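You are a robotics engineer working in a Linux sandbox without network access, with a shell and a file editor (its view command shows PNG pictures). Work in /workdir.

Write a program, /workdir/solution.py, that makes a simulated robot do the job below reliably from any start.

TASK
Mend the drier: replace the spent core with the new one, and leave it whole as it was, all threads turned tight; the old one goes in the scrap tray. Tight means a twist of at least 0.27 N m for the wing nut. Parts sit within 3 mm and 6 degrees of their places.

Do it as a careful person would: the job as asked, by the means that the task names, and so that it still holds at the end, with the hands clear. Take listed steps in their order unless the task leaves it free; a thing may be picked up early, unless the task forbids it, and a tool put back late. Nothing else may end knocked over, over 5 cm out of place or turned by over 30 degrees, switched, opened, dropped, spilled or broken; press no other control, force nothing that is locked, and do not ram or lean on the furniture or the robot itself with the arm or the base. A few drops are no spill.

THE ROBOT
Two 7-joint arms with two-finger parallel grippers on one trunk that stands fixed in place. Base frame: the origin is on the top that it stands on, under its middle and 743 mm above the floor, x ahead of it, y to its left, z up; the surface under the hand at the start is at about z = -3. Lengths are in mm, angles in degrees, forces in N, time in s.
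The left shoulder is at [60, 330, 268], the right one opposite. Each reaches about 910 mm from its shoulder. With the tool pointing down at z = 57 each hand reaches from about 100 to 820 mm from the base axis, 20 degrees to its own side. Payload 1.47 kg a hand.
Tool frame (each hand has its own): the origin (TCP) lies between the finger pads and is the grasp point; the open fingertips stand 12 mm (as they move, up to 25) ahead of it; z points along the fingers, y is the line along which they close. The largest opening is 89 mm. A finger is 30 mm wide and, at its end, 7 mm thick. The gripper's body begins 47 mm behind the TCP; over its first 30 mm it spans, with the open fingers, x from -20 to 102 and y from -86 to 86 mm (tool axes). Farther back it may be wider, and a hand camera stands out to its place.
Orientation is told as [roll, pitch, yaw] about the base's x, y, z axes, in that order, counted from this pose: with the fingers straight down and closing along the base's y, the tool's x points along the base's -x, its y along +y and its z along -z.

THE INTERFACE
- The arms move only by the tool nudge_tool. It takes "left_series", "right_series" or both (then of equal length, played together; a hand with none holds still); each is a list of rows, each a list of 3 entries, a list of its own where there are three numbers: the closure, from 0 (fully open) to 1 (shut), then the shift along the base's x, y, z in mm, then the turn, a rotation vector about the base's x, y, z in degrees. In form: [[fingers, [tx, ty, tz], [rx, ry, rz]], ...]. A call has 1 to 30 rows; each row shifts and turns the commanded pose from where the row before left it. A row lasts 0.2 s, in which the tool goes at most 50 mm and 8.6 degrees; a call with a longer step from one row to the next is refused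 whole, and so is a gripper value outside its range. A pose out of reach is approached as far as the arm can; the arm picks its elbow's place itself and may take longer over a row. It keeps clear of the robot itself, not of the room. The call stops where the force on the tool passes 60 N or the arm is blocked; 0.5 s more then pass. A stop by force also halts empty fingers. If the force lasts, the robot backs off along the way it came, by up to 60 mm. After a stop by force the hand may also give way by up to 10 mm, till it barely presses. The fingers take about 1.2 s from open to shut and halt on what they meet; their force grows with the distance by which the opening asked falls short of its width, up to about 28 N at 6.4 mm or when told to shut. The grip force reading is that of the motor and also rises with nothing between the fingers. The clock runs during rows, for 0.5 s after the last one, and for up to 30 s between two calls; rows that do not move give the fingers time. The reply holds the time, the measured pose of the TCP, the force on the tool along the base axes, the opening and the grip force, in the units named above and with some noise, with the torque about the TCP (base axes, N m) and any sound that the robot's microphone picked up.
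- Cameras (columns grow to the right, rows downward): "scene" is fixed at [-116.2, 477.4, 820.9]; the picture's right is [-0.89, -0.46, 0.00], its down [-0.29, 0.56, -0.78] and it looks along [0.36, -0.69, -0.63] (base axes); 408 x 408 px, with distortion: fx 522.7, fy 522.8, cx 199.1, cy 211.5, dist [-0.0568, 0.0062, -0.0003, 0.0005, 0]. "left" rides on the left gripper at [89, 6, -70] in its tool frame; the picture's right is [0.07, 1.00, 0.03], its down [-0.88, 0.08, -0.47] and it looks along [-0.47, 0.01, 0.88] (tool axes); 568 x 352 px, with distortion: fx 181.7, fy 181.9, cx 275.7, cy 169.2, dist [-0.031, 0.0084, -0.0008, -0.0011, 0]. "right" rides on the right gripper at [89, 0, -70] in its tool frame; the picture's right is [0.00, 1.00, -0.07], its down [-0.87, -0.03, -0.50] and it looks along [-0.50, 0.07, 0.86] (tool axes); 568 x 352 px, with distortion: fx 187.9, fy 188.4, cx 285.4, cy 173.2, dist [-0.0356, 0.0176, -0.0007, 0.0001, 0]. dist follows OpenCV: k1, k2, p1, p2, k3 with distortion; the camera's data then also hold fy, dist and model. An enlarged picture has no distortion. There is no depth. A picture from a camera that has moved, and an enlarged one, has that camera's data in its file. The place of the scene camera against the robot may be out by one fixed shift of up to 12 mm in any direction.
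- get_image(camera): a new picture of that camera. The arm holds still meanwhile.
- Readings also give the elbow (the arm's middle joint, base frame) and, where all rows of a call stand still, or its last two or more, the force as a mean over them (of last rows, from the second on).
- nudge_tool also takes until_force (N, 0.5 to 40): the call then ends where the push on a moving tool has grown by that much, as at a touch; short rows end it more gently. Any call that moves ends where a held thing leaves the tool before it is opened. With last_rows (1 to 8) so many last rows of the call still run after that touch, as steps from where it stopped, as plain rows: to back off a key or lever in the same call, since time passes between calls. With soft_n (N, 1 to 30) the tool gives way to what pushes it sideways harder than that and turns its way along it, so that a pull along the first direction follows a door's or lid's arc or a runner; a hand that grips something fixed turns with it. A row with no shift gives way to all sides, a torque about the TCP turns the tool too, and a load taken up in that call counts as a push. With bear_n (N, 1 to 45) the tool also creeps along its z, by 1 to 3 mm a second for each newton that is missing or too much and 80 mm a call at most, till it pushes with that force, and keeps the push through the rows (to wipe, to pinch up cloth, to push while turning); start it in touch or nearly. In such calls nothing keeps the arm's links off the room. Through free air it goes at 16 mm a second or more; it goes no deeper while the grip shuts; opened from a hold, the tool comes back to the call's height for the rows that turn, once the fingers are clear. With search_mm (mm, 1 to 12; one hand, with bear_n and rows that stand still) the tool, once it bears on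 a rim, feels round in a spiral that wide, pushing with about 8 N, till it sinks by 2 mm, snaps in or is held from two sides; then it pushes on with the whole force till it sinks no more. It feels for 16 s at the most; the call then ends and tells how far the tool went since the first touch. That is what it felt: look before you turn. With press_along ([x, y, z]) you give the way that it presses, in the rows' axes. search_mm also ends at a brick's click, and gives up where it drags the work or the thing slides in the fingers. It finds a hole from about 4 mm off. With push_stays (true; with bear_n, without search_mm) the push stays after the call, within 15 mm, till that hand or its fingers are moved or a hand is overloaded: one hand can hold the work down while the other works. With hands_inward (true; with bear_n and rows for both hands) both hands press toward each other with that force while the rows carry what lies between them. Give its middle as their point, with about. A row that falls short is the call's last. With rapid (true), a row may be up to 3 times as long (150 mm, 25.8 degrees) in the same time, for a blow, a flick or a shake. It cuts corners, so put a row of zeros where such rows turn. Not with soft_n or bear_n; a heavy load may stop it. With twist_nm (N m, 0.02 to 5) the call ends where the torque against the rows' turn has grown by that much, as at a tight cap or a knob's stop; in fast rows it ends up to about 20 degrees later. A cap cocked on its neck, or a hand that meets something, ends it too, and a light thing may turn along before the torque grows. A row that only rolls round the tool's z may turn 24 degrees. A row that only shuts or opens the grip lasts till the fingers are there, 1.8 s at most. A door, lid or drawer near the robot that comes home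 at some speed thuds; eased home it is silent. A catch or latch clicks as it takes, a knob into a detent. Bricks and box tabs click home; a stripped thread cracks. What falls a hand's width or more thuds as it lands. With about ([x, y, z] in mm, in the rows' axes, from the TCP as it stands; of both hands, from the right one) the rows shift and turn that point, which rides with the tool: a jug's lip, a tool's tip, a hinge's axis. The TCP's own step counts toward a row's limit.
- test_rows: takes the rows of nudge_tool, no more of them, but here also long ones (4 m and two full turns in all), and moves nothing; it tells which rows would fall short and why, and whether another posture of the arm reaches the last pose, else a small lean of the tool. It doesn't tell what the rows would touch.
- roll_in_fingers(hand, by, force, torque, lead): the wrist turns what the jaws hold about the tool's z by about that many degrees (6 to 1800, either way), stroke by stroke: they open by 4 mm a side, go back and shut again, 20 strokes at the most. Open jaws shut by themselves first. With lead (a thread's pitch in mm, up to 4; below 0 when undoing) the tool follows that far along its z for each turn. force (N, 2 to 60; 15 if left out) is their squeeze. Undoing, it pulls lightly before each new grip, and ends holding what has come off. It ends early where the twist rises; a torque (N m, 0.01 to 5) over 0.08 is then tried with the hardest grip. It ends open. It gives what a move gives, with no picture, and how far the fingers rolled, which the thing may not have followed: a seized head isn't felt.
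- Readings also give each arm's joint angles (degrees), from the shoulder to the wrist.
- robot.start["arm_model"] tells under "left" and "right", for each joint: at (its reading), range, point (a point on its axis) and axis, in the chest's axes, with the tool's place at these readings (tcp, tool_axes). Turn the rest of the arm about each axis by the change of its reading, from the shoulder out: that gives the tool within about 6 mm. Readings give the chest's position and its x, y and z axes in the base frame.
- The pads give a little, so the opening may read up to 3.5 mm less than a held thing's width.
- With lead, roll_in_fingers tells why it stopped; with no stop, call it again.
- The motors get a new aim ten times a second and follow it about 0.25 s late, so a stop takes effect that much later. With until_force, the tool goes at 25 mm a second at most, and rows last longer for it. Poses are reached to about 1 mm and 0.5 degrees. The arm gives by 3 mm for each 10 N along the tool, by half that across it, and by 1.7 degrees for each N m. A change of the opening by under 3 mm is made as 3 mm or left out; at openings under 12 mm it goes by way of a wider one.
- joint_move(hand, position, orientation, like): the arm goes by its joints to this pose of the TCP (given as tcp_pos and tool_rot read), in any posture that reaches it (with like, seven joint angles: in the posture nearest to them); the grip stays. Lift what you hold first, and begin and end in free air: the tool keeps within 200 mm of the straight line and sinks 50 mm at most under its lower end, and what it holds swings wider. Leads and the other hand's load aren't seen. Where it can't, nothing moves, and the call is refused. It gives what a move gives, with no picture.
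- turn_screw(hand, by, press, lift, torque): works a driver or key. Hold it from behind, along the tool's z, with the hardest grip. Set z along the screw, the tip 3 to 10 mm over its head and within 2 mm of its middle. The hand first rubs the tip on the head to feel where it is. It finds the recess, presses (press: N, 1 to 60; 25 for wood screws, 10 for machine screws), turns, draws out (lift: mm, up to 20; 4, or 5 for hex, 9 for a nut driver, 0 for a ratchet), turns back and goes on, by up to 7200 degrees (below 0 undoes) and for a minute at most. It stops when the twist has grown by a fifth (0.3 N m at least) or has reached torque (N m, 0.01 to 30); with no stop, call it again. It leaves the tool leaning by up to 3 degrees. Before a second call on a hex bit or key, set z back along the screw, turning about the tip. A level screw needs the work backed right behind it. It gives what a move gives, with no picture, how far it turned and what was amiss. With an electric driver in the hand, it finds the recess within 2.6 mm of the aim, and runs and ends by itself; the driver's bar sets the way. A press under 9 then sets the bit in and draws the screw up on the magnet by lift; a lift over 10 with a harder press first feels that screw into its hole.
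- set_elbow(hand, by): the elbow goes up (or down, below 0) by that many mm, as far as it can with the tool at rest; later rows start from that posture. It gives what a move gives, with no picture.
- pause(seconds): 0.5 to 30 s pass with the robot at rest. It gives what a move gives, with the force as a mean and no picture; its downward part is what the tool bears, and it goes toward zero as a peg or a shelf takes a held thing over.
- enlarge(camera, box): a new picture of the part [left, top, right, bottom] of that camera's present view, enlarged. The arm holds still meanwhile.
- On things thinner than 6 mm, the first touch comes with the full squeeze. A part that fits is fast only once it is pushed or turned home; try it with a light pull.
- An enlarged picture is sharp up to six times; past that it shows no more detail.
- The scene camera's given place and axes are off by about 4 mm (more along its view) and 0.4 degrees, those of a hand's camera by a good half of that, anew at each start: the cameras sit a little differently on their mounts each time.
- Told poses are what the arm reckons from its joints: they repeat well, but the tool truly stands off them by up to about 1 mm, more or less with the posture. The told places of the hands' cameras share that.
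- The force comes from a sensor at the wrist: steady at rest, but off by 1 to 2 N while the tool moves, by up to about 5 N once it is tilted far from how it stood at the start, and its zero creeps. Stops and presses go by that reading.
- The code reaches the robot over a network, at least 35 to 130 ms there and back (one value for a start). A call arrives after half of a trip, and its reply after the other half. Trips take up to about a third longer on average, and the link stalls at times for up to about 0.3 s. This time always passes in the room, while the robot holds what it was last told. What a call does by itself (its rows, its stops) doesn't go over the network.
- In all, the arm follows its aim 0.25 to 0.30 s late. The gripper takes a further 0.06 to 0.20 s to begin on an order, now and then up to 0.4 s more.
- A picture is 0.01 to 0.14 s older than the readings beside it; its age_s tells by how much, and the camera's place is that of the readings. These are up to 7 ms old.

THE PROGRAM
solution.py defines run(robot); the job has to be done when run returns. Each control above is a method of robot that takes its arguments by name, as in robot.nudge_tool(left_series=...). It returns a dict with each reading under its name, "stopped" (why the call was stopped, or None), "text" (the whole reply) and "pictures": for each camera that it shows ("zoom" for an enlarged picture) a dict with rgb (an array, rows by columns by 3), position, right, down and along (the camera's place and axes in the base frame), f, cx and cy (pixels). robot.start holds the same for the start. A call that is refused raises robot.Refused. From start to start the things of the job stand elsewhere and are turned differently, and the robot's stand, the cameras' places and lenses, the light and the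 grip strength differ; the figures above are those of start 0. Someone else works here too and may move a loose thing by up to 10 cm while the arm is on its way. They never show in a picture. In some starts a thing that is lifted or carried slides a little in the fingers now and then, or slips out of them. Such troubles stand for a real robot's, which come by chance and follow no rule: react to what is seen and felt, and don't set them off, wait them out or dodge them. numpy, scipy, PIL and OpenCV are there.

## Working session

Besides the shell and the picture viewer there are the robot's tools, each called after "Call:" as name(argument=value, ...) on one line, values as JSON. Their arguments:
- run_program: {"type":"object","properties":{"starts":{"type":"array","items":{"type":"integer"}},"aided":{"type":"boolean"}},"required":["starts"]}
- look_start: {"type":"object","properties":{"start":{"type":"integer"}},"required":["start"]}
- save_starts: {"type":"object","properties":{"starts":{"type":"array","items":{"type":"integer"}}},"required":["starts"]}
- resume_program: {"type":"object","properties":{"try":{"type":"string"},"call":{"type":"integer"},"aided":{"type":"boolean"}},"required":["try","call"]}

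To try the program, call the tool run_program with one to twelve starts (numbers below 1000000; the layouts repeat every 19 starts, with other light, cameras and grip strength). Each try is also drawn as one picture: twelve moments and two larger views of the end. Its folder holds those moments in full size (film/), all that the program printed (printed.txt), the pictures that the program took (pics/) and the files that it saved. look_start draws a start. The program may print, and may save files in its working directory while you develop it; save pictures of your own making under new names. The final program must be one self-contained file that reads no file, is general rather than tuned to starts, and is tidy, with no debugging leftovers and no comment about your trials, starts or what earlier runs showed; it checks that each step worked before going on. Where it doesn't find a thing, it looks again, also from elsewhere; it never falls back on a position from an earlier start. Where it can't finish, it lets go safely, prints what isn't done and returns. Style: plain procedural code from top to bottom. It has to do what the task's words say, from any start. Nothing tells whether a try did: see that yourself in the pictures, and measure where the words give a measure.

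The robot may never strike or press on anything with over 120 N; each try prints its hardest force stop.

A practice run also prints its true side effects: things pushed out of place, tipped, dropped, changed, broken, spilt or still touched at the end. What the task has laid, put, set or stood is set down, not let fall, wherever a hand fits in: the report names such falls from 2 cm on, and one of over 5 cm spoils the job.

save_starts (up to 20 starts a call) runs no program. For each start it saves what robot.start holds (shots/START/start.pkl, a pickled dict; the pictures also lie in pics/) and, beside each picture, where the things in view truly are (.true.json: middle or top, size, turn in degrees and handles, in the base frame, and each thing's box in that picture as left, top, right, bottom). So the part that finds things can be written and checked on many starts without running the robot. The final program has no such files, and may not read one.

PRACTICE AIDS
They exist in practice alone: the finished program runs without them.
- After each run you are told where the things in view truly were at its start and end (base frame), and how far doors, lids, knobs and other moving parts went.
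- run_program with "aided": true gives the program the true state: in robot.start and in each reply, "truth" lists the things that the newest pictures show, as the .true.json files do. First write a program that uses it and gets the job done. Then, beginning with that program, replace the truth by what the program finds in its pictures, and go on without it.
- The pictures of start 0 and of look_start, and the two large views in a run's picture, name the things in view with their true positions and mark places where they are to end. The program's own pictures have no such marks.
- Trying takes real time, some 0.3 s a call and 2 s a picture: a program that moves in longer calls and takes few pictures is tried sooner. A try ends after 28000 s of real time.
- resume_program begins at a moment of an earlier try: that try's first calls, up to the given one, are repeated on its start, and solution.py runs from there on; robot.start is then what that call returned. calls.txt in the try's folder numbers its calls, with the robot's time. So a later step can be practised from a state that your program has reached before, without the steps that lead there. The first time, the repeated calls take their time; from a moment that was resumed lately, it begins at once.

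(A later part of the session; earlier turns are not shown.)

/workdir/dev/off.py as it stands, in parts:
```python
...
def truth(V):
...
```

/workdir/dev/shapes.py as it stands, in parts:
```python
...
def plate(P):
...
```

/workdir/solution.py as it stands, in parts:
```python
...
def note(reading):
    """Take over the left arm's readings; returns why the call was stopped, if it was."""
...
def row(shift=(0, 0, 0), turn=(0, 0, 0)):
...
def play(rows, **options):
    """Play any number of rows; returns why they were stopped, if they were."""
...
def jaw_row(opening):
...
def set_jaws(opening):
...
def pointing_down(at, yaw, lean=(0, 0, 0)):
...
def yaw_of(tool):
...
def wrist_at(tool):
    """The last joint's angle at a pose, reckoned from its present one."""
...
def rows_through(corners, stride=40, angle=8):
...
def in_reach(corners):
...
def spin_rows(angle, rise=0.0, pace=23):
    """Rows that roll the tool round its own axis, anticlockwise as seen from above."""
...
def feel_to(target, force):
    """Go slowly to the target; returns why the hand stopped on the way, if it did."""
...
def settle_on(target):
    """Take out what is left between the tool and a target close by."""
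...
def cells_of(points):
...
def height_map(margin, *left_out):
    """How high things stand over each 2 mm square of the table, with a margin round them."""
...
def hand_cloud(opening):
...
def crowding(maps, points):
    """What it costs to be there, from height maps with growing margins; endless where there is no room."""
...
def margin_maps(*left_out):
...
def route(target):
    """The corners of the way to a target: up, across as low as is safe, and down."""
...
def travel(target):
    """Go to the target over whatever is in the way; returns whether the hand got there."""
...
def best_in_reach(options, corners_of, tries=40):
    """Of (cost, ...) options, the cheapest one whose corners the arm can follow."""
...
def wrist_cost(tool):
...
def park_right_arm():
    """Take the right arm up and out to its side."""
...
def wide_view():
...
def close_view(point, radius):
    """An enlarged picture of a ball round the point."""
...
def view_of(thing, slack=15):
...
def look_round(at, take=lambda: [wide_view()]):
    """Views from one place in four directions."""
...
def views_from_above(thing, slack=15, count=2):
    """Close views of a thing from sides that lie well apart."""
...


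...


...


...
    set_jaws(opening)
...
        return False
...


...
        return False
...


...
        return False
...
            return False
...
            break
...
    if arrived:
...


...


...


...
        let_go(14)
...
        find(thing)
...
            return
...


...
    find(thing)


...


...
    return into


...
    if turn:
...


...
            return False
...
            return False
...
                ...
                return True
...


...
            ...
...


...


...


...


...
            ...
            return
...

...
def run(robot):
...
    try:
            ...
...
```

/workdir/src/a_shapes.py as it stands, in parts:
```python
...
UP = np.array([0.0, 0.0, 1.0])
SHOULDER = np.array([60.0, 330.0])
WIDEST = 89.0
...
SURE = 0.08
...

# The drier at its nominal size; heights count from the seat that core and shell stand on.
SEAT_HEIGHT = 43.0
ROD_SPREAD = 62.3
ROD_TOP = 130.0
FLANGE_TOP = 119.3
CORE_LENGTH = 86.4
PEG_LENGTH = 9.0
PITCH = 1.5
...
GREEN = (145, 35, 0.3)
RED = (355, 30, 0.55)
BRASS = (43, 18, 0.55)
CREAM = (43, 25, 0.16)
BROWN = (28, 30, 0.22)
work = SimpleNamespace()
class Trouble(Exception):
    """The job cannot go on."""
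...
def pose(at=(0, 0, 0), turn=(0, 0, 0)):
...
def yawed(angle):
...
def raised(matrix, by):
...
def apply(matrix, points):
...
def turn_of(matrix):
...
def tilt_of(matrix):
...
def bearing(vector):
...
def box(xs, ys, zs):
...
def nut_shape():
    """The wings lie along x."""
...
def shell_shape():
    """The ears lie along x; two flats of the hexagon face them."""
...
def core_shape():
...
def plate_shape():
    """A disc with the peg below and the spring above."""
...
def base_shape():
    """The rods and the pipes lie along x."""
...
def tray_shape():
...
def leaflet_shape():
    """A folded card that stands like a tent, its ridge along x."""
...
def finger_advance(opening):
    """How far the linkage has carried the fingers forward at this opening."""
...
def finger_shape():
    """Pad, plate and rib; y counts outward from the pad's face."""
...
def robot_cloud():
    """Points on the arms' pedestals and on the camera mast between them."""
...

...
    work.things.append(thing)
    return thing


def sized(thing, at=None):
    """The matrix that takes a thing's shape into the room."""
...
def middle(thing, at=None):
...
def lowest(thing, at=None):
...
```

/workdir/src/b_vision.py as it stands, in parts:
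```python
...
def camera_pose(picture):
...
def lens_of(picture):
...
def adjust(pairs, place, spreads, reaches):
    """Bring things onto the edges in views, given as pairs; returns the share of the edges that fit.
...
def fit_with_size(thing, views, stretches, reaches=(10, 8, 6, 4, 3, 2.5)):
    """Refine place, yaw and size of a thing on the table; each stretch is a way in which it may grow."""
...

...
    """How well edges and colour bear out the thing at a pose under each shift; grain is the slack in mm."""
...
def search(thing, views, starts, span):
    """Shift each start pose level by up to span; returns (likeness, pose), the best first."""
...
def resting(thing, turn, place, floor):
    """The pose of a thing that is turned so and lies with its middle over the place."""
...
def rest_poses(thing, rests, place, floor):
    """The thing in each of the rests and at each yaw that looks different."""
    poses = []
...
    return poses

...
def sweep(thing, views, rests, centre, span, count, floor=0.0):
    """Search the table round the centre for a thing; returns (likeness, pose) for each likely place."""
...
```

```bash
cd /workdir && cat > src/d_survey.py <<'E'


# ---------------------------------------------------------------- finding the things

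def set_up(robot):
    work.robot, work.held, work.closure, work.things, work.hand_clouds = robot, None, 0.0, [], {}
    note(robot.start)
    picture = robot.start["pictures"]["left"]
    work.lens, work.told_mount = lens_of(picture), inv(work.tool) @ camera_pose(picture)
    work.mount, work.table = work.told_mount, -5.0
    work.finger, work.robot_cloud = finger_shape(), robot_cloud()
    work.base = make_thing("drier's base", base_shape(), GREEN)
    work.tray = make_thing("scrap tray", tray_shape(), RED, period=90)
    work.leaflet = make_thing("leaflet", leaflet_shape())
    work.shell = make_thing("shell", shell_shape(), GREEN, [(90, roll) for roll in (-20, -10, 0, 10, 20)])
    work.plate = make_thing("spring plate", plate_shape(), None, [(30, 0), (121, 0), (180, 0)], 0)
    core, nut = core_shape(), nut_shape()
    work.spent = make_thing("spent core", core, BROWN, [(90, 0)], 0)
    work.fresh = make_thing("new core", core, CREAM, [(90, 0)], 0)
    work.nuts = [make_thing("wing nut", nut, BRASS, [(113, 0), (90, -18), (90, 18), (180, 0)]) for _ in range(2)]
    describe_holds()


def seat(height=0.0, side=0):
    """A pose on the drier's axis, or on that of one of its rods."""
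    return work.base.pose @ pose(work.base.size * (side * ROD_SPREAD, 0, height))


def find_on_table(thing, views, sizes, stretches, count, floor=0.0):
    """Search the whole table for an upright thing of uncertain size; returns the share of its edges that fit."""
    tries, results = [], []
    for size in sizes:
        thing.size = np.ones(3) * size
        tries += [(score, at, thing.size) for score, at in sweep(thing, views, [(0, 0)], (300, -50), 520, count, floor)]
    for _, thing.pose, thing.size in sorted(tries, key=lambda entry: -entry[0])[:5]:
        share = fit_with_size(thing, views, stretches)
        results.append((share * likeness(thing, views, thing.pose)[0], share, thing.pose, thing.size))
    _, share, thing.pose, thing.size = max(results + [(0, 0, None, thing.size)], key=lambda entry: entry[0])
    return share


def measure_drier():
    """From all round the drier, fit its place and size together with the camera's seat on the hand."""
    shell, base = work.shell, work.base
    base.pose, base.size = shell.pose, shell.size
    centre = seat(110)[:3, 3]
    views = look_round(centre + 100 * UP, lambda: [wide_view(), close_view(centre, 85)])
    if not views:
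        raise Trouble("the drier is out of reach")
    set_jaws(26)
    views.append(close_view(apply(work.tool, 12 * UP), 26))
    start, size = shell.pose, shell.size

    def place(numbers):
        work.mount = work.told_mount @ pose(numbers[:3], numbers[3:6])
        shell.size = base.size = size + numbers[6] / 100
        shell.pose = start @ pose(numbers[7:10], UP * numbers[10])
        base.pose = shell.pose @ pose((*numbers[11:13], 0), UP * numbers[13])

    pairs = [(view, thing) for view in views for thing in [shell, base] + view.fingers]
    spreads = [3, 3, 3, 0.3, 0.3, 0.3, 5, 10, 10, 10, 5, 0.1, 0.1, 0.05]
    if adjust(pairs, place, spreads, (14, 12, 10, 8, 8, 6, 5, 4, 3, 2.5, 2)) < 0.55:
        raise Trouble("the drier does not look as it should")
    work.table = seat(-SEAT_HEIGHT)[2, 3]
    for part in [work.plate, work.spent, work.fresh] + work.nuts:
        part.size = shell.size
    for nut, side in zip(work.nuts, (-1, 1)):
        if not identify(nut, views[1::2], on_rod(side), 2):
            nut.pose = seat(FLANGE_TOP, side)
    return views[:-1:2]


def on_rod(side):
    """The ways a nut can sit on its rod."""
    return [seat(height, side) @ yawed(yaw) for height in np.linspace(FLANGE_TOP, ROD_TOP, 4) for yaw in range(0, 180, 10)]


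def survey():
    """Look round from one station after another till drier, tray and new core are found."""
    views = []
    for station in STATIONS:
        views += look_round(station)
        if not views:
            continue
        if work.base.pose is None:
            work.grey = np.median([view.image[:len(view.image) // 3] for view in views], axis=(0, 1, 2))
            if find_on_table(work.shell, views, (0.9, 0.98), [[1, 1, 1]], 4, 0.94 * SEAT_HEIGHT) < 0.55:
                work.shell.pose = None
                continue
            views += measure_drier()
        for thing, sizes, stretches, count, least in (
                (work.leaflet, (0.94, 0.98, 1.02, 1.06), [[1, 1, 1]], 16, 0.4),
                (work.tray, [(x, y, 1) for x, y in product((0.92, 1.04), repeat=2)], np.eye(3), 3, 0.5),
                (work.fresh, [work.base.size], [[0, 0, 0]], 250, 0.6)):
            if find_on_table(thing, views, sizes, stretches, count) < least:
                thing.pose = None
        if work.tray.pose is not None and work.fresh.pose is not None:
            return
    missing = [thing.name for thing in (work.base, work.tray, work.fresh) if thing.pose is None]
    raise Trouble("cannot find the " + " nor the ".join(missing))


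def identify(thing, views, starts, span):
    """Fit a part from the likeliest of the start poses; returns whether the views bear it out."""
    before, results = thing.pose, []
    for _, thing.pose in search(thing, views, starts, span)[:4]:
        share = fit(thing, views)
        results.append((share * likeness(thing, views, thing.pose)[0], thing.pose))
    score, best = max(results, key=lambda entry: entry[0])
    thing.pose = best if score > SURE else before
    return score > SURE


def still_there(thing):
    """With one picture, confirm and refine the place of a part whose height is known."""
    before, view = thing.pose, view_of(thing)
    thing.pose = search(thing, [view], [before], 4)[0][1]
    share = fit(thing, [view], (5, 5, 0.05, 0.03, 0.03, 5))
    if share * likeness(thing, [view], thing.pose)[0] > SURE:
        return True
    thing.pose = before
    return False


def find(thing):
    """Look for a part where it was last, then round there, then all over the table."""
    starts = [thing.pose @ yawed(yaw) for yaw in range(0, max(thing.period, 1), 12)]
    if identify(thing, views_from_above(thing), starts, 10):
        return
    last, thing.pose, views = middle(thing), None, []
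    for station in [(*last[:2], 320)] + STATIONS:
        views += look_round(station)
        for _, thing.pose in sweep(thing, views, thing.rests, last, 450, 12)[:2]:
            starts = rest_poses(thing, thing.rests, middle(thing), work.table)
            if identify(thing, views_from_above(thing, 25), starts, 16):
                return
        thing.pose = None
    raise Trouble("cannot find the " + thing.name)
E
cat > src/e_handling.py <<'E'


# ---------------------------------------------------------------- taking up and setting down

def describe_holds():
    """Where each part is gripped: the width there, the yaws of the jaws and the height of the fingertips."""
    round_about = range(0, 360, 15)
    work.shell.hold = SimpleNamespace(width=23.6, yaws=(90, 270), tips=FLANGE_TOP + 3.5, open_by=20)
    work.plate.hold = SimpleNamespace(width=28, yaws=round_about, tips=16.5, open_by=18)
    work.spent.hold = work.fresh.hold = SimpleNamespace(width=53.2, yaws=round_about, tips=57, open_by=18)
    for nut in work.nuts:
        nut.hold = SimpleNamespace(width=5.4, yaws=(0, 180), tips=15.6, open_by=22)


def tip_reach(opening):
    return 11.3 + finger_advance(opening)


def grasp_on(thing, yaw):
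    """The tool's pose in the frame of a part that it holds from straight above."""
    size = thing.size[0]
    return pointing_down(UP * (thing.hold.tips * size + tip_reach(thing.hold.width * size)), yaw)


def holding(width):
    return max(2.0, width - 4.5) < work.opening < width + 3


def close_on(thing, width):
    """Shut the jaws; returns whether they hold something of that width."""
    play([jaw_row(0)])
    if holding(width):
        work.held, work.grip = thing, inv(work.tool) @ thing.pose
        work.grip[1, 3] -= middle(thing, work.grip)[1]
    return holding(width)


def let_go(by):
    work.held = None
    play([jaw_row(work.opening + by)])


def pick(thing):
    """Take a part up where it was last seen; returns whether it is in the hand."""
    width = thing.hold.width * thing.size[0]
    opening, maps, options = width + thing.hold.open_by, margin_maps(thing), []
    for yaw, lean in product(thing.hold.yaws, (0, -15, 15, -25, 25) if thing.period == 0 else (0,)):
        grasp = grasp_on(thing, yaw) @ pose(8 * UP) @ pose(turn=(0, lean, 0)) @ pose(-8 * UP)
        tool = thing.pose @ grasp
        options.append((crowding(maps, apply(tool, hand_cloud(opening))) + wrist_cost(tool) + 4 * abs(lean), grasp))
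    hover = 2 * thing.shape.centre[2] - thing.hold.tips + 25
    best = best_in_reach(options, lambda option: route(raised(thing.pose @ option[1], hover)) + [thing.pose @ option[1]], 100)
    if not best:
        raise Trouble("cannot get at the " + thing.name)
    travel(raised(thing.pose @ best[1], hover))
    set_jaws(opening)
    if not still_there(thing):
        return False
    settle_on(raised(thing.pose @ best[1], hover - 15))
    return not feel_to(thing.pose @ best[1], 7) and close_on(thing, width)


def look_in_hand():
    """Measure how the part sits in the fingers; returns whether it is seen there."""
    thing = work.held
    if work.opening < 2:
        return False
    view = view_of(thing, 8)
    slides = box([0], [0], np.arange(2, -20, -1.0))
    thing.pose = raised(thing.pose, slides[likeness(thing, [view], thing.pose, slides).argmax(), 2])
    share = fit(thing, [view], (2, 0.3, 3, 0.5, 3, 0.5), axes=view.tool)
    work.grip = inv(view.tool) @ thing.pose
    return share > 0.4


def put(thing, goals, stops):
    """Set the held part down at the best of the (cost, pose) goals, checking it at these heights above."""
    maps, hand = margin_maps(thing), hand_cloud(work.opening + 14)
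    options = [(cost + crowding(maps, apply(goal @ inv(work.grip), hand)) + wrist_cost(goal @ inv(work.grip)), goal)
               for cost, goal in goals]
    best = best_in_reach(options, lambda option: route(option[1] @ inv(work.grip)))
    if not best:
        raise Trouble("there is no room to set down the " + thing.name)
    goal, force = best[1], 14 if thing is work.shell else 5
    if not travel(raised(goal, stops[0]) @ inv(work.grip)):
        return False
    for height, lower in zip(stops, stops[1:] + [-5]):
        if not look_in_hand():
            return False
        settle_on(raised(goal, height) @ inv(work.grip))
        if feel_to(raised(goal, lower) @ inv(work.grip), force):
            break
    if work.opening > 2 and thing.pose[2, 3] - goal[2, 3] > 3:
        play([row()] * 3, bear_n=force, search_mm=4)
    arrived = work.opening > 2 and thing.pose[2, 3] - goal[2, 3] < 3
    if arrived:
        work.grip = inv(work.tool) @ raised(thing.pose, goal[2, 3] - thing.pose[2, 3])
        thing.pose = goal
    return arrived


def turned_ways(thing, goal, step):
    """The goal at each yaw, with a cost for turning the part that far."""
    return [(norm(turn_of(goal @ yawed(yaw) @ inv(thing.pose))) / 10, goal @ yawed(yaw)) for yaw in range(0, 360, step)]


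def free_places(thing):
    """Goals on bare table near the part, with room round them."""
    room = int(norm(thing.shape.corners[:, :2], axis=1).max()) + 35
    bare = (height_map(8, thing) <= np.float32(work.table)).astype(np.uint8)
    places = box(np.arange(130, 500, 15), np.arange(-260, 300, 15), [work.table])
    cost = norm(places[:, :2] - middle(thing)[:2], axis=1) / 4
    cost += 3 * np.maximum(0, 210 - norm(places[:, :2] - SHOULDER, axis=1))
    space = 2 * cv2.distanceTransform(bare, cv2.DIST_L2, 5)[cells_of(places)]
    cost += np.where(space > room - 25, np.maximum(0, room + 15 - space), np.inf)
    return [(cost[index] + extra, goal) for index in cost.argsort()[:24:2]
            for extra, goal in turned_ways(thing, pose(places[index]) @ yawed(bearing(thing.pose[:3, 0])), 30)]


def set_aside(thing):
    return put(thing, free_places(thing), [18])


def bring(thing, set_down, arrived):
    """Take a part, set it down and see that it has arrived; after a mishap find it and begin again."""
    for _ in range(8):
        placed = (work.held or pick(thing)) and set_down(thing)
        let_go(14)
        if not placed:
            travel(raised(work.tool, 40))
        find(thing)
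        if placed and arrived(thing):
            return
    raise Trouble("cannot get the " + thing.name + " to its place")


def stands_at(thing, goal, slack=2.8):
    return norm(thing.pose[:3, 3] - goal[:3, 3]) < slack and tilt_of(thing.pose) < 5


def move_aside(thing):
    bring(thing, set_aside, lambda part: stands_at(part, raised(part.pose, work.table - part.pose[2, 3])))


def fit_in(thing, goal, step, stops):
    bring(thing, lambda part: put(part, turned_ways(part, goal, step), stops), lambda part: stands_at(part, goal))


def uncover(thing, height):
    """Confirm that a part which was hidden so far stands on the drier's axis."""
    thing.pose = seat(height)
    find(thing)


def set_in_tray(thing):
    return put(thing, turned_ways(thing, raised(work.tray.pose, 4), 15), [20])


def in_tray(thing):
    return abs(apply(inv(sized(work.tray)), middle(thing))[:2]).max() < 55 and lowest(thing) < work.table + 9


# ---------------------------------------------------------------- the wing nuts

def stroke_window(nut):
    """The tool's pose at the clockwise end of the freest half turn round a nut."""
    maps, options = margin_maps(nut), []
    at = apply(nut.pose, grasp_on(nut, 0)[:3, 3])
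    costs = {yaw: crowding(maps, apply(pointing_down(at + 2 * UP, yaw), hand_cloud(PAST_WINGS))) for yaw in range(0, 360, 15)}
    for yaw in costs:
        wrist = wrist_at(pointing_down(at, yaw))
        if -160 < wrist < -25:
            cost = sum(costs[(yaw + turn) % 360] for turn in range(-15, 196, 15))
            options.append((cost + abs(wrist + 90), pointing_down(at, yaw)))
    best = best_in_reach(options, lambda option: route(option[1] @ yawed(10)) + [option[1] @ yawed(-185)])
    if not best:
        raise Trouble("there is no room to turn the wing nut")
    return yaw_of(best[1])


def over_nut(nut, yaw):
    return pointing_down(nut.pose[:3, 3] + grasp_on(nut, 0)[:3, 3], yaw)


def straddle(nut, side):
    """Bring the open fingers down beside the wings; returns how far that is into the half turn of a stroke."""
    yaw = bearing(nut.pose[:3, 0])
    nut.pose = pose(np.r_[(nut.pose[:2, 3] + seat(0, side)[:2, 3]) / 2, nut.pose[2, 3]], UP * yaw)
    start = stroke_window(nut)
    into = (yaw - start) % 180
    set_jaws(PAST_WINGS)
    travel(raised(over_nut(nut, start + into), 16))
    settle_on(raised(over_nut(nut, start + into), 16))
    if feel_to(over_nut(nut, start + into), 7):
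        raise Trouble("something is in the way of the wing nut")
    return into


def regrip(nut, turn):
    """Open past the wings, turn the hand back and take the wings again."""
    if turn:
        play([jaw_row(PAST_WINGS)])
        play(spin_rows(turn))
        error = over_nut(nut, 0)[:3, 3] - work.tool[:3, 3]
        if abs(error).max() > 0.8:
            play([row(error)])
    play([jaw_row(0)])
    return holding(nut.hold.width * nut.size[0])


def unscrew(nut, side):
    """Turn a nut off its rod; returns whether it came away in the hand."""
    lead, top = PITCH * nut.size[0] / 360, seat(ROD_TOP)[2, 3]
    angle, back = 180 - straddle(nut, side), 0
    for _ in range(int((top - nut.pose[2, 3]) / lead / 180) + 8):
        if not regrip(nut, back):
            return False
        rise = np.clip(top - 0.5 - nut.pose[2, 3], 0, angle * lead)
        if play(spin_rows(angle, rise)):
            return False
        nut.pose, angle, back = raised(nut.pose, rise) @ yawed(angle), 180, -180
        if nut.pose[2, 3] > top - 1.2:
            before, grip = work.tool, inv(work.tool) @ nut.pose
            if not feel_to(raised(before, 9), 4.5) and work.opening > 2:
                work.held, work.grip = nut, grip
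                nut.pose = work.tool @ grip
                return True
            if work.opening < 2:
                return False
    return False


def threaded(nut, side):
    offset = nut.pose[:3, 3] - seat(FLANGE_TOP, side)[:3, 3]
    return norm(offset[:2]) < 2.5 and -3 < offset[2] < 13 and tilt_of(nut.pose) < 10


def take_nut_off(nut, side):
    for _ in range(6):
        find(nut)
        if not threaded(nut, side):
            return move_aside(nut)
        placed = unscrew(nut, side) and set_aside(nut)
        let_go(22)
        if placed:
            return find(nut)
    raise Trouble("cannot get a wing nut off")


def start_thread(nut, side):
    """Set the held nut on its rod and give it most of a turn."""
    goals = [seat(ROD_TOP - 1.5, side) @ yawed(yaw) for yaw in range(0, 360, 10)]
    if not put(nut, [(-wrist_at(goal @ inv(work.grip)), goal) for goal in goals], [12]):
        return False
    for angle in range(int(work.wrist) + 160, 60, -40):
        corners = [raised(nut.pose, -share) @ yawed(-angle * share) @ inv(work.grip) for share in np.linspace(0, 1, 13)[1:]]
        if in_reach(corners):
            play(rows_through(corners), twist_nm=0.15)
            break
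    nut.pose = work.tool @ work.grip
    return work.opening > 2


def screw_down(nut, side):
    """Run a nut down its rod till the twist rises; returns whether it did."""
    lead, seated = PITCH * nut.size[0] / 360, seat(FLANGE_TOP)[2, 3]
    angle, back = straddle(nut, side), 0
    for _ in range(int((nut.pose[2, 3] - seated) / lead / 180) + 6):
        if not regrip(nut, back):
            return False
        gap = nut.pose[2, 3] - seated
        sink, yaw = np.clip(gap, 0, angle * lead), yaw_of(work.tool)
        stopped = play(spin_rows(-angle, -sink, 23 if gap > 1.8 else 6.1), twist_nm=0.12)
        nut.pose, angle, back = raised(nut.pose, -sink) @ yawed(yaw_of(work.tool) - yaw), 180, 180
        if stopped:
            return True
    return False


def tighten():
    """Turn on in small steps; returns whether the twist reached what is asked, with a good margin."""
    for _ in range(24):
        if work.twist > TIGHT:
            return True
        play([row(turn=-1.2 * UP)])
    return False


def put_nut_on(nut, side):
    for _ in range(10):
        if not threaded(nut, side):
            tight = pick(nut) and start_thread(nut, side) and False
        else:
            tight = screw_down(nut, side) and tighten()
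        let_go(22)
        find(nut)
        if tight and stands_at(nut, seat(FLANGE_TOP, side), 2):
            return
    raise Trouble("cannot get a wing nut tight")


# ---------------------------------------------------------------- the job

def clear_hand():
    """Set down whatever is held, open the hand and take it up."""
    if work.held and work.opening > 2:
        feel_to(raised(work.tool, work.table - lowest(work.held) - 3), 14 if work.held is work.shell else 5)
    let_go(20)
    play(rows_through([raised(work.tool, max(0, 380 - work.tool[2, 3]))]))


def run(robot):
    set_up(robot)
    left = ["find the things", "take the wing nuts off", "take the shell and the spring plate off",
            "put the spent core in the scrap tray", "put the new core in", "put the spring plate and the shell back",
            "put the wing nuts on and tighten them"]
    try:
        park_right_arm()
        survey()
        left.pop(0)
        for nut, side in zip(work.nuts, (-1, 1)):
            take_nut_off(nut, side)
        left.pop(0)
        move_aside(work.shell)
        work.spent.pose = seat()
        uncover(work.plate, CORE_LENGTH - PEG_LENGTH)
        move_aside(work.plate)
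        left.pop(0)
        bring(work.spent, set_in_tray, in_tray)
        left.pop(0)
        find(work.fresh)
        fit_in(work.fresh, seat(), 15, [30])
        left.pop(0)
        fit_in(work.plate, raised(work.fresh.pose, (CORE_LENGTH - PEG_LENGTH) * work.base.size[0]), 15, [20])
        fit_in(work.shell, seat(), 180, [128, 28])
        left.pop(0)
        for nut, side in zip(work.nuts, (-1, 1)):
            put_nut_on(nut, side)
        print("The drier is mended.")
    except (Trouble, robot.Refused) as reason:
        print(f"Stopped: {reason}. Not done: {'; '.join(left)}.")
    clear_hand()
E
python3 - <<'E'
import re
p='/workdir/src/a_shapes.py';s=open(p).read()
s=s.replace("import re\n","")
s=s.replace('''WIDEST = 89.0
''','''WIDEST = 89.0
PAST_WINGS = 52.0
TIGHT = 0.42
SURE = 0.08
STATIONS = [(280, -40, 400), (200, -130, 400), (420, 60, 400), (380, -200, 420), (280, 160, 400)]
''')
old=s[s.index("def make_thing("):s.index("def sized(")]
new='''def make_thing(name, shape, colour=None, fallen=(), period=180):
    """Fallen are the ways it can lie, as (tilt, roll); period is the yaw after which it looks the same."""
    thing = SimpleNamespace(name=name, shape=shape, colour=colour, rests=[(0, 0), *fallen], period=period,
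                            size=np.ones(3), pose=None)
    work.things.append(thing)
    return thing


'''
s=s.replace(old,new);open(p,'w').write(s)
p='/workdir/src/b_vision.py';s=open(p).read()
s=s.replace('''    for rest in rests:
        period = thing.period if norm(rest) in (0, 180) else 360
        poses += [resting(thing, yawed(yaw) @ pose(turn=rest), place, floor) for yaw in np.arange(0, max(period, 1), 12)]
''','''    for tilt, roll in rests:
        turn, period = pose(turn=(tilt, 0, 0)) @ yawed(roll), 360 if tilt % 180 else max(thing.period, 1)
        poses += [resting(thing, yawed(yaw) @ turn, place, floor) for yaw in range(0, period, 10)]
''')
s=s.replace("def likeness(thing, views, at, shifts, grain):","def likeness(thing, views, at, shifts=np.zeros((1, 3)), grain=1.5):")
open(p,'w').write(s)
E
cat > dev/debug.py <<'E'


# ======== debug wrapper (development only)
import pickle as _pk, time as _tm, traceback as _tb
_D = SimpleNamespace(n=0, depth=0, truth={}, clock=0, stop=None)
np.set_printoptions(precision=1, suppress=True, linewidth=200)
_TN = {"shell": "drier shell"}
def _desc(t):
    if getattr(t, 'pose', None) is None: return t.name + ' ?'
    s = '%s %s foot %.1f yaw %.1f tilt %.1f' % (t.name, middle(t), t.pose[2, 3], bearing(t.pose[:3, 0]), tilt_of(t.pose))
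    L = _D.truth.get(_TN.get(t.name, t.name))
    if L:
        x = min(L, key=lambda x: norm(np.array(x['centre']) - middle(t)))
        s += ' | true %s foot %s yaw %s tilt %s' % ([int(a) for a in x['centre']], x.get('foot_top_z', [None])[0], x['yaw'], x['tilt'])
    return s
def _say(*a): print('%6.1f %s' % (_D.clock, '  ' * _D.depth), *a, flush=True)
class _Proxy:
    def __init__(s, r): s.r = r; s.start = r.start; s.Refused = r.Refused; s.calls = 0
    def __getattr__(s, name):
        def f(**k):
            r = getattr(s.r, name)(**k); s.calls += 1
            if 'clock' in r: _D.clock = r['clock']
            if r.get('pictures') and r.get('truth'):
                T = {}
                for t in r['truth']:
                    if 'centre' in t: T.setdefault(t['name'], []).append(t)
                _D.truth.update(T)
            if name == 'nudge_tool' and (r['stopped'] or len(k) > 1 or norm(r['left_contact_force']) > 14 or abs(r['left_ft_torque'][2]) > .1):
                ex = [l for l in r['text'].split('\n') if not l.startswith(('left', 'right', 'chest', 'clock'))]
                _say('.', {a: b for a, b in k.items() if 'series' not in a}, r['left_tcp_pos'], r['left_tool_rot'][2], 'F', r['left_contact_force'], 'Tz', r['left_ft_torque'][2], 'w', r['left_gripper_width'], (r['stopped'] or '')[:45], ex if 'search_mm' in k else '')
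            if name == 'test_rows' and 'every row' not in r['text']: _D.short = getattr(_D, 'short', 0) + 1; (_D.short % 10 == 1) and _say('x', r['text'][:130])
            return r
        return f
_make_view = make_view
def make_view(picture, opening):
    v = _make_view(picture, opening); v.n = _D.n
    d = dict(picture); d['rgb'] = cv2.imencode('.png', picture['rgb'])[1]
    d.update(opening=opening, truth=dict(_D.truth), clock=_D.clock, calls=work.robot.calls, work={k: getattr(work, k, None) for k in ('mount', 'told_mount', 'table', 'grey', 'grip', 'tool', 'wrist', 'closure', 'lens')},
             things=[(t.pose, t.size) for t in work.things], held=[t is work.held for t in work.things])
    _pk.dump(d, open('v%03d.pkl' % _D.n, 'wb')); _D.n += 1
    return v
def _wrap(name):
    g = globals()[name]
    def f(*a, **k):
        n0 = _D.n; _D.depth += 1; t0 = _tm.process_time(); held = getattr(work, 'held', None)
        try: r = g(*a, **k)
        finally: _D.depth -= 1
        t = a[0] if a and hasattr(a[0], 'shape') and hasattr(a[0], 'name') else held
        vs = [v.n for v in a[1]] if len(a) > 1 and isinstance(a[1], list) and a[1] and hasattr(a[1][0], 'n') else list(range(n0, _D.n))
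        _say(name, '->', np.round(r, 2) if isinstance(r, float) else (r if not isinstance(r, (list, np.ndarray, SimpleNamespace)) else ''), _desc(t) if t else '', 'v%d-%d' % (vs[0], vs[-1]) if vs else '',
             ('grip %s %s' % (work.grip[:3, 3], work.grip[:2, 2] * 57.3)) if name == 'look_in_hand' else '', 'q %.2f l %.2f' % (_D.q, _D.l) if name in ('identify', 'still_there', 'look_in_hand') else '', 'c%d cpu %.1f' % (work.robot.calls, _tm.process_time() - t0))
        if name == 'measure_drier':
            m = inv(work.told_mount) @ work.mount; _say('  mount', m[:3, 3], turn_of(m), 'size %.3f table %.1f' % (work.base.size[0], work.table), _desc(work.shell))
        if name == _D.stop: raise Trouble('debug stop')
        return r
    globals()[name] = f
_D.q = _D.l = 0
_fit, _likeness = fit, likeness
def fit(*a, **k):
    r = _fit(*a, **k); l = _likeness(a[0], a[1], a[0].pose)[0]
    if getattr(_D, 'key', None) != (a[1][0].n if a[1] else 0, id(a[0])) or r * l > _D.q * _D.l: _D.q, _D.l = r, l
    _D.key = (a[1][0].n if a[1] else 0, id(a[0])); return r
for _n in 'find_on_table measure_drier survey identify still_there find pick look_in_hand put straddle unscrew start_thread screw_down tighten stand_up find_tray'.split():
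    if _n in globals(): _wrap(_n)
_run = run
def run(robot):
    try: _run(_Proxy(robot))
    except Exception: _tb.print_exc(); print(_tb.format_exc())
E
cat > mk.sh <<'E'
#!/bin/sh
# mk.sh [extra dev files] : builds solution.py
cd /workdir; cat src/*.py "$@" > solution.py; python3 -c "import ast;ast.parse(open('solution.py').read())"; wc -l solution.py
E
chmod +x mk.sh; echo "_D.stop='survey'" > dev/stop.py; ./mk.sh dev/debug.py dev/stop.py
```

```text
1369 solution.py
```

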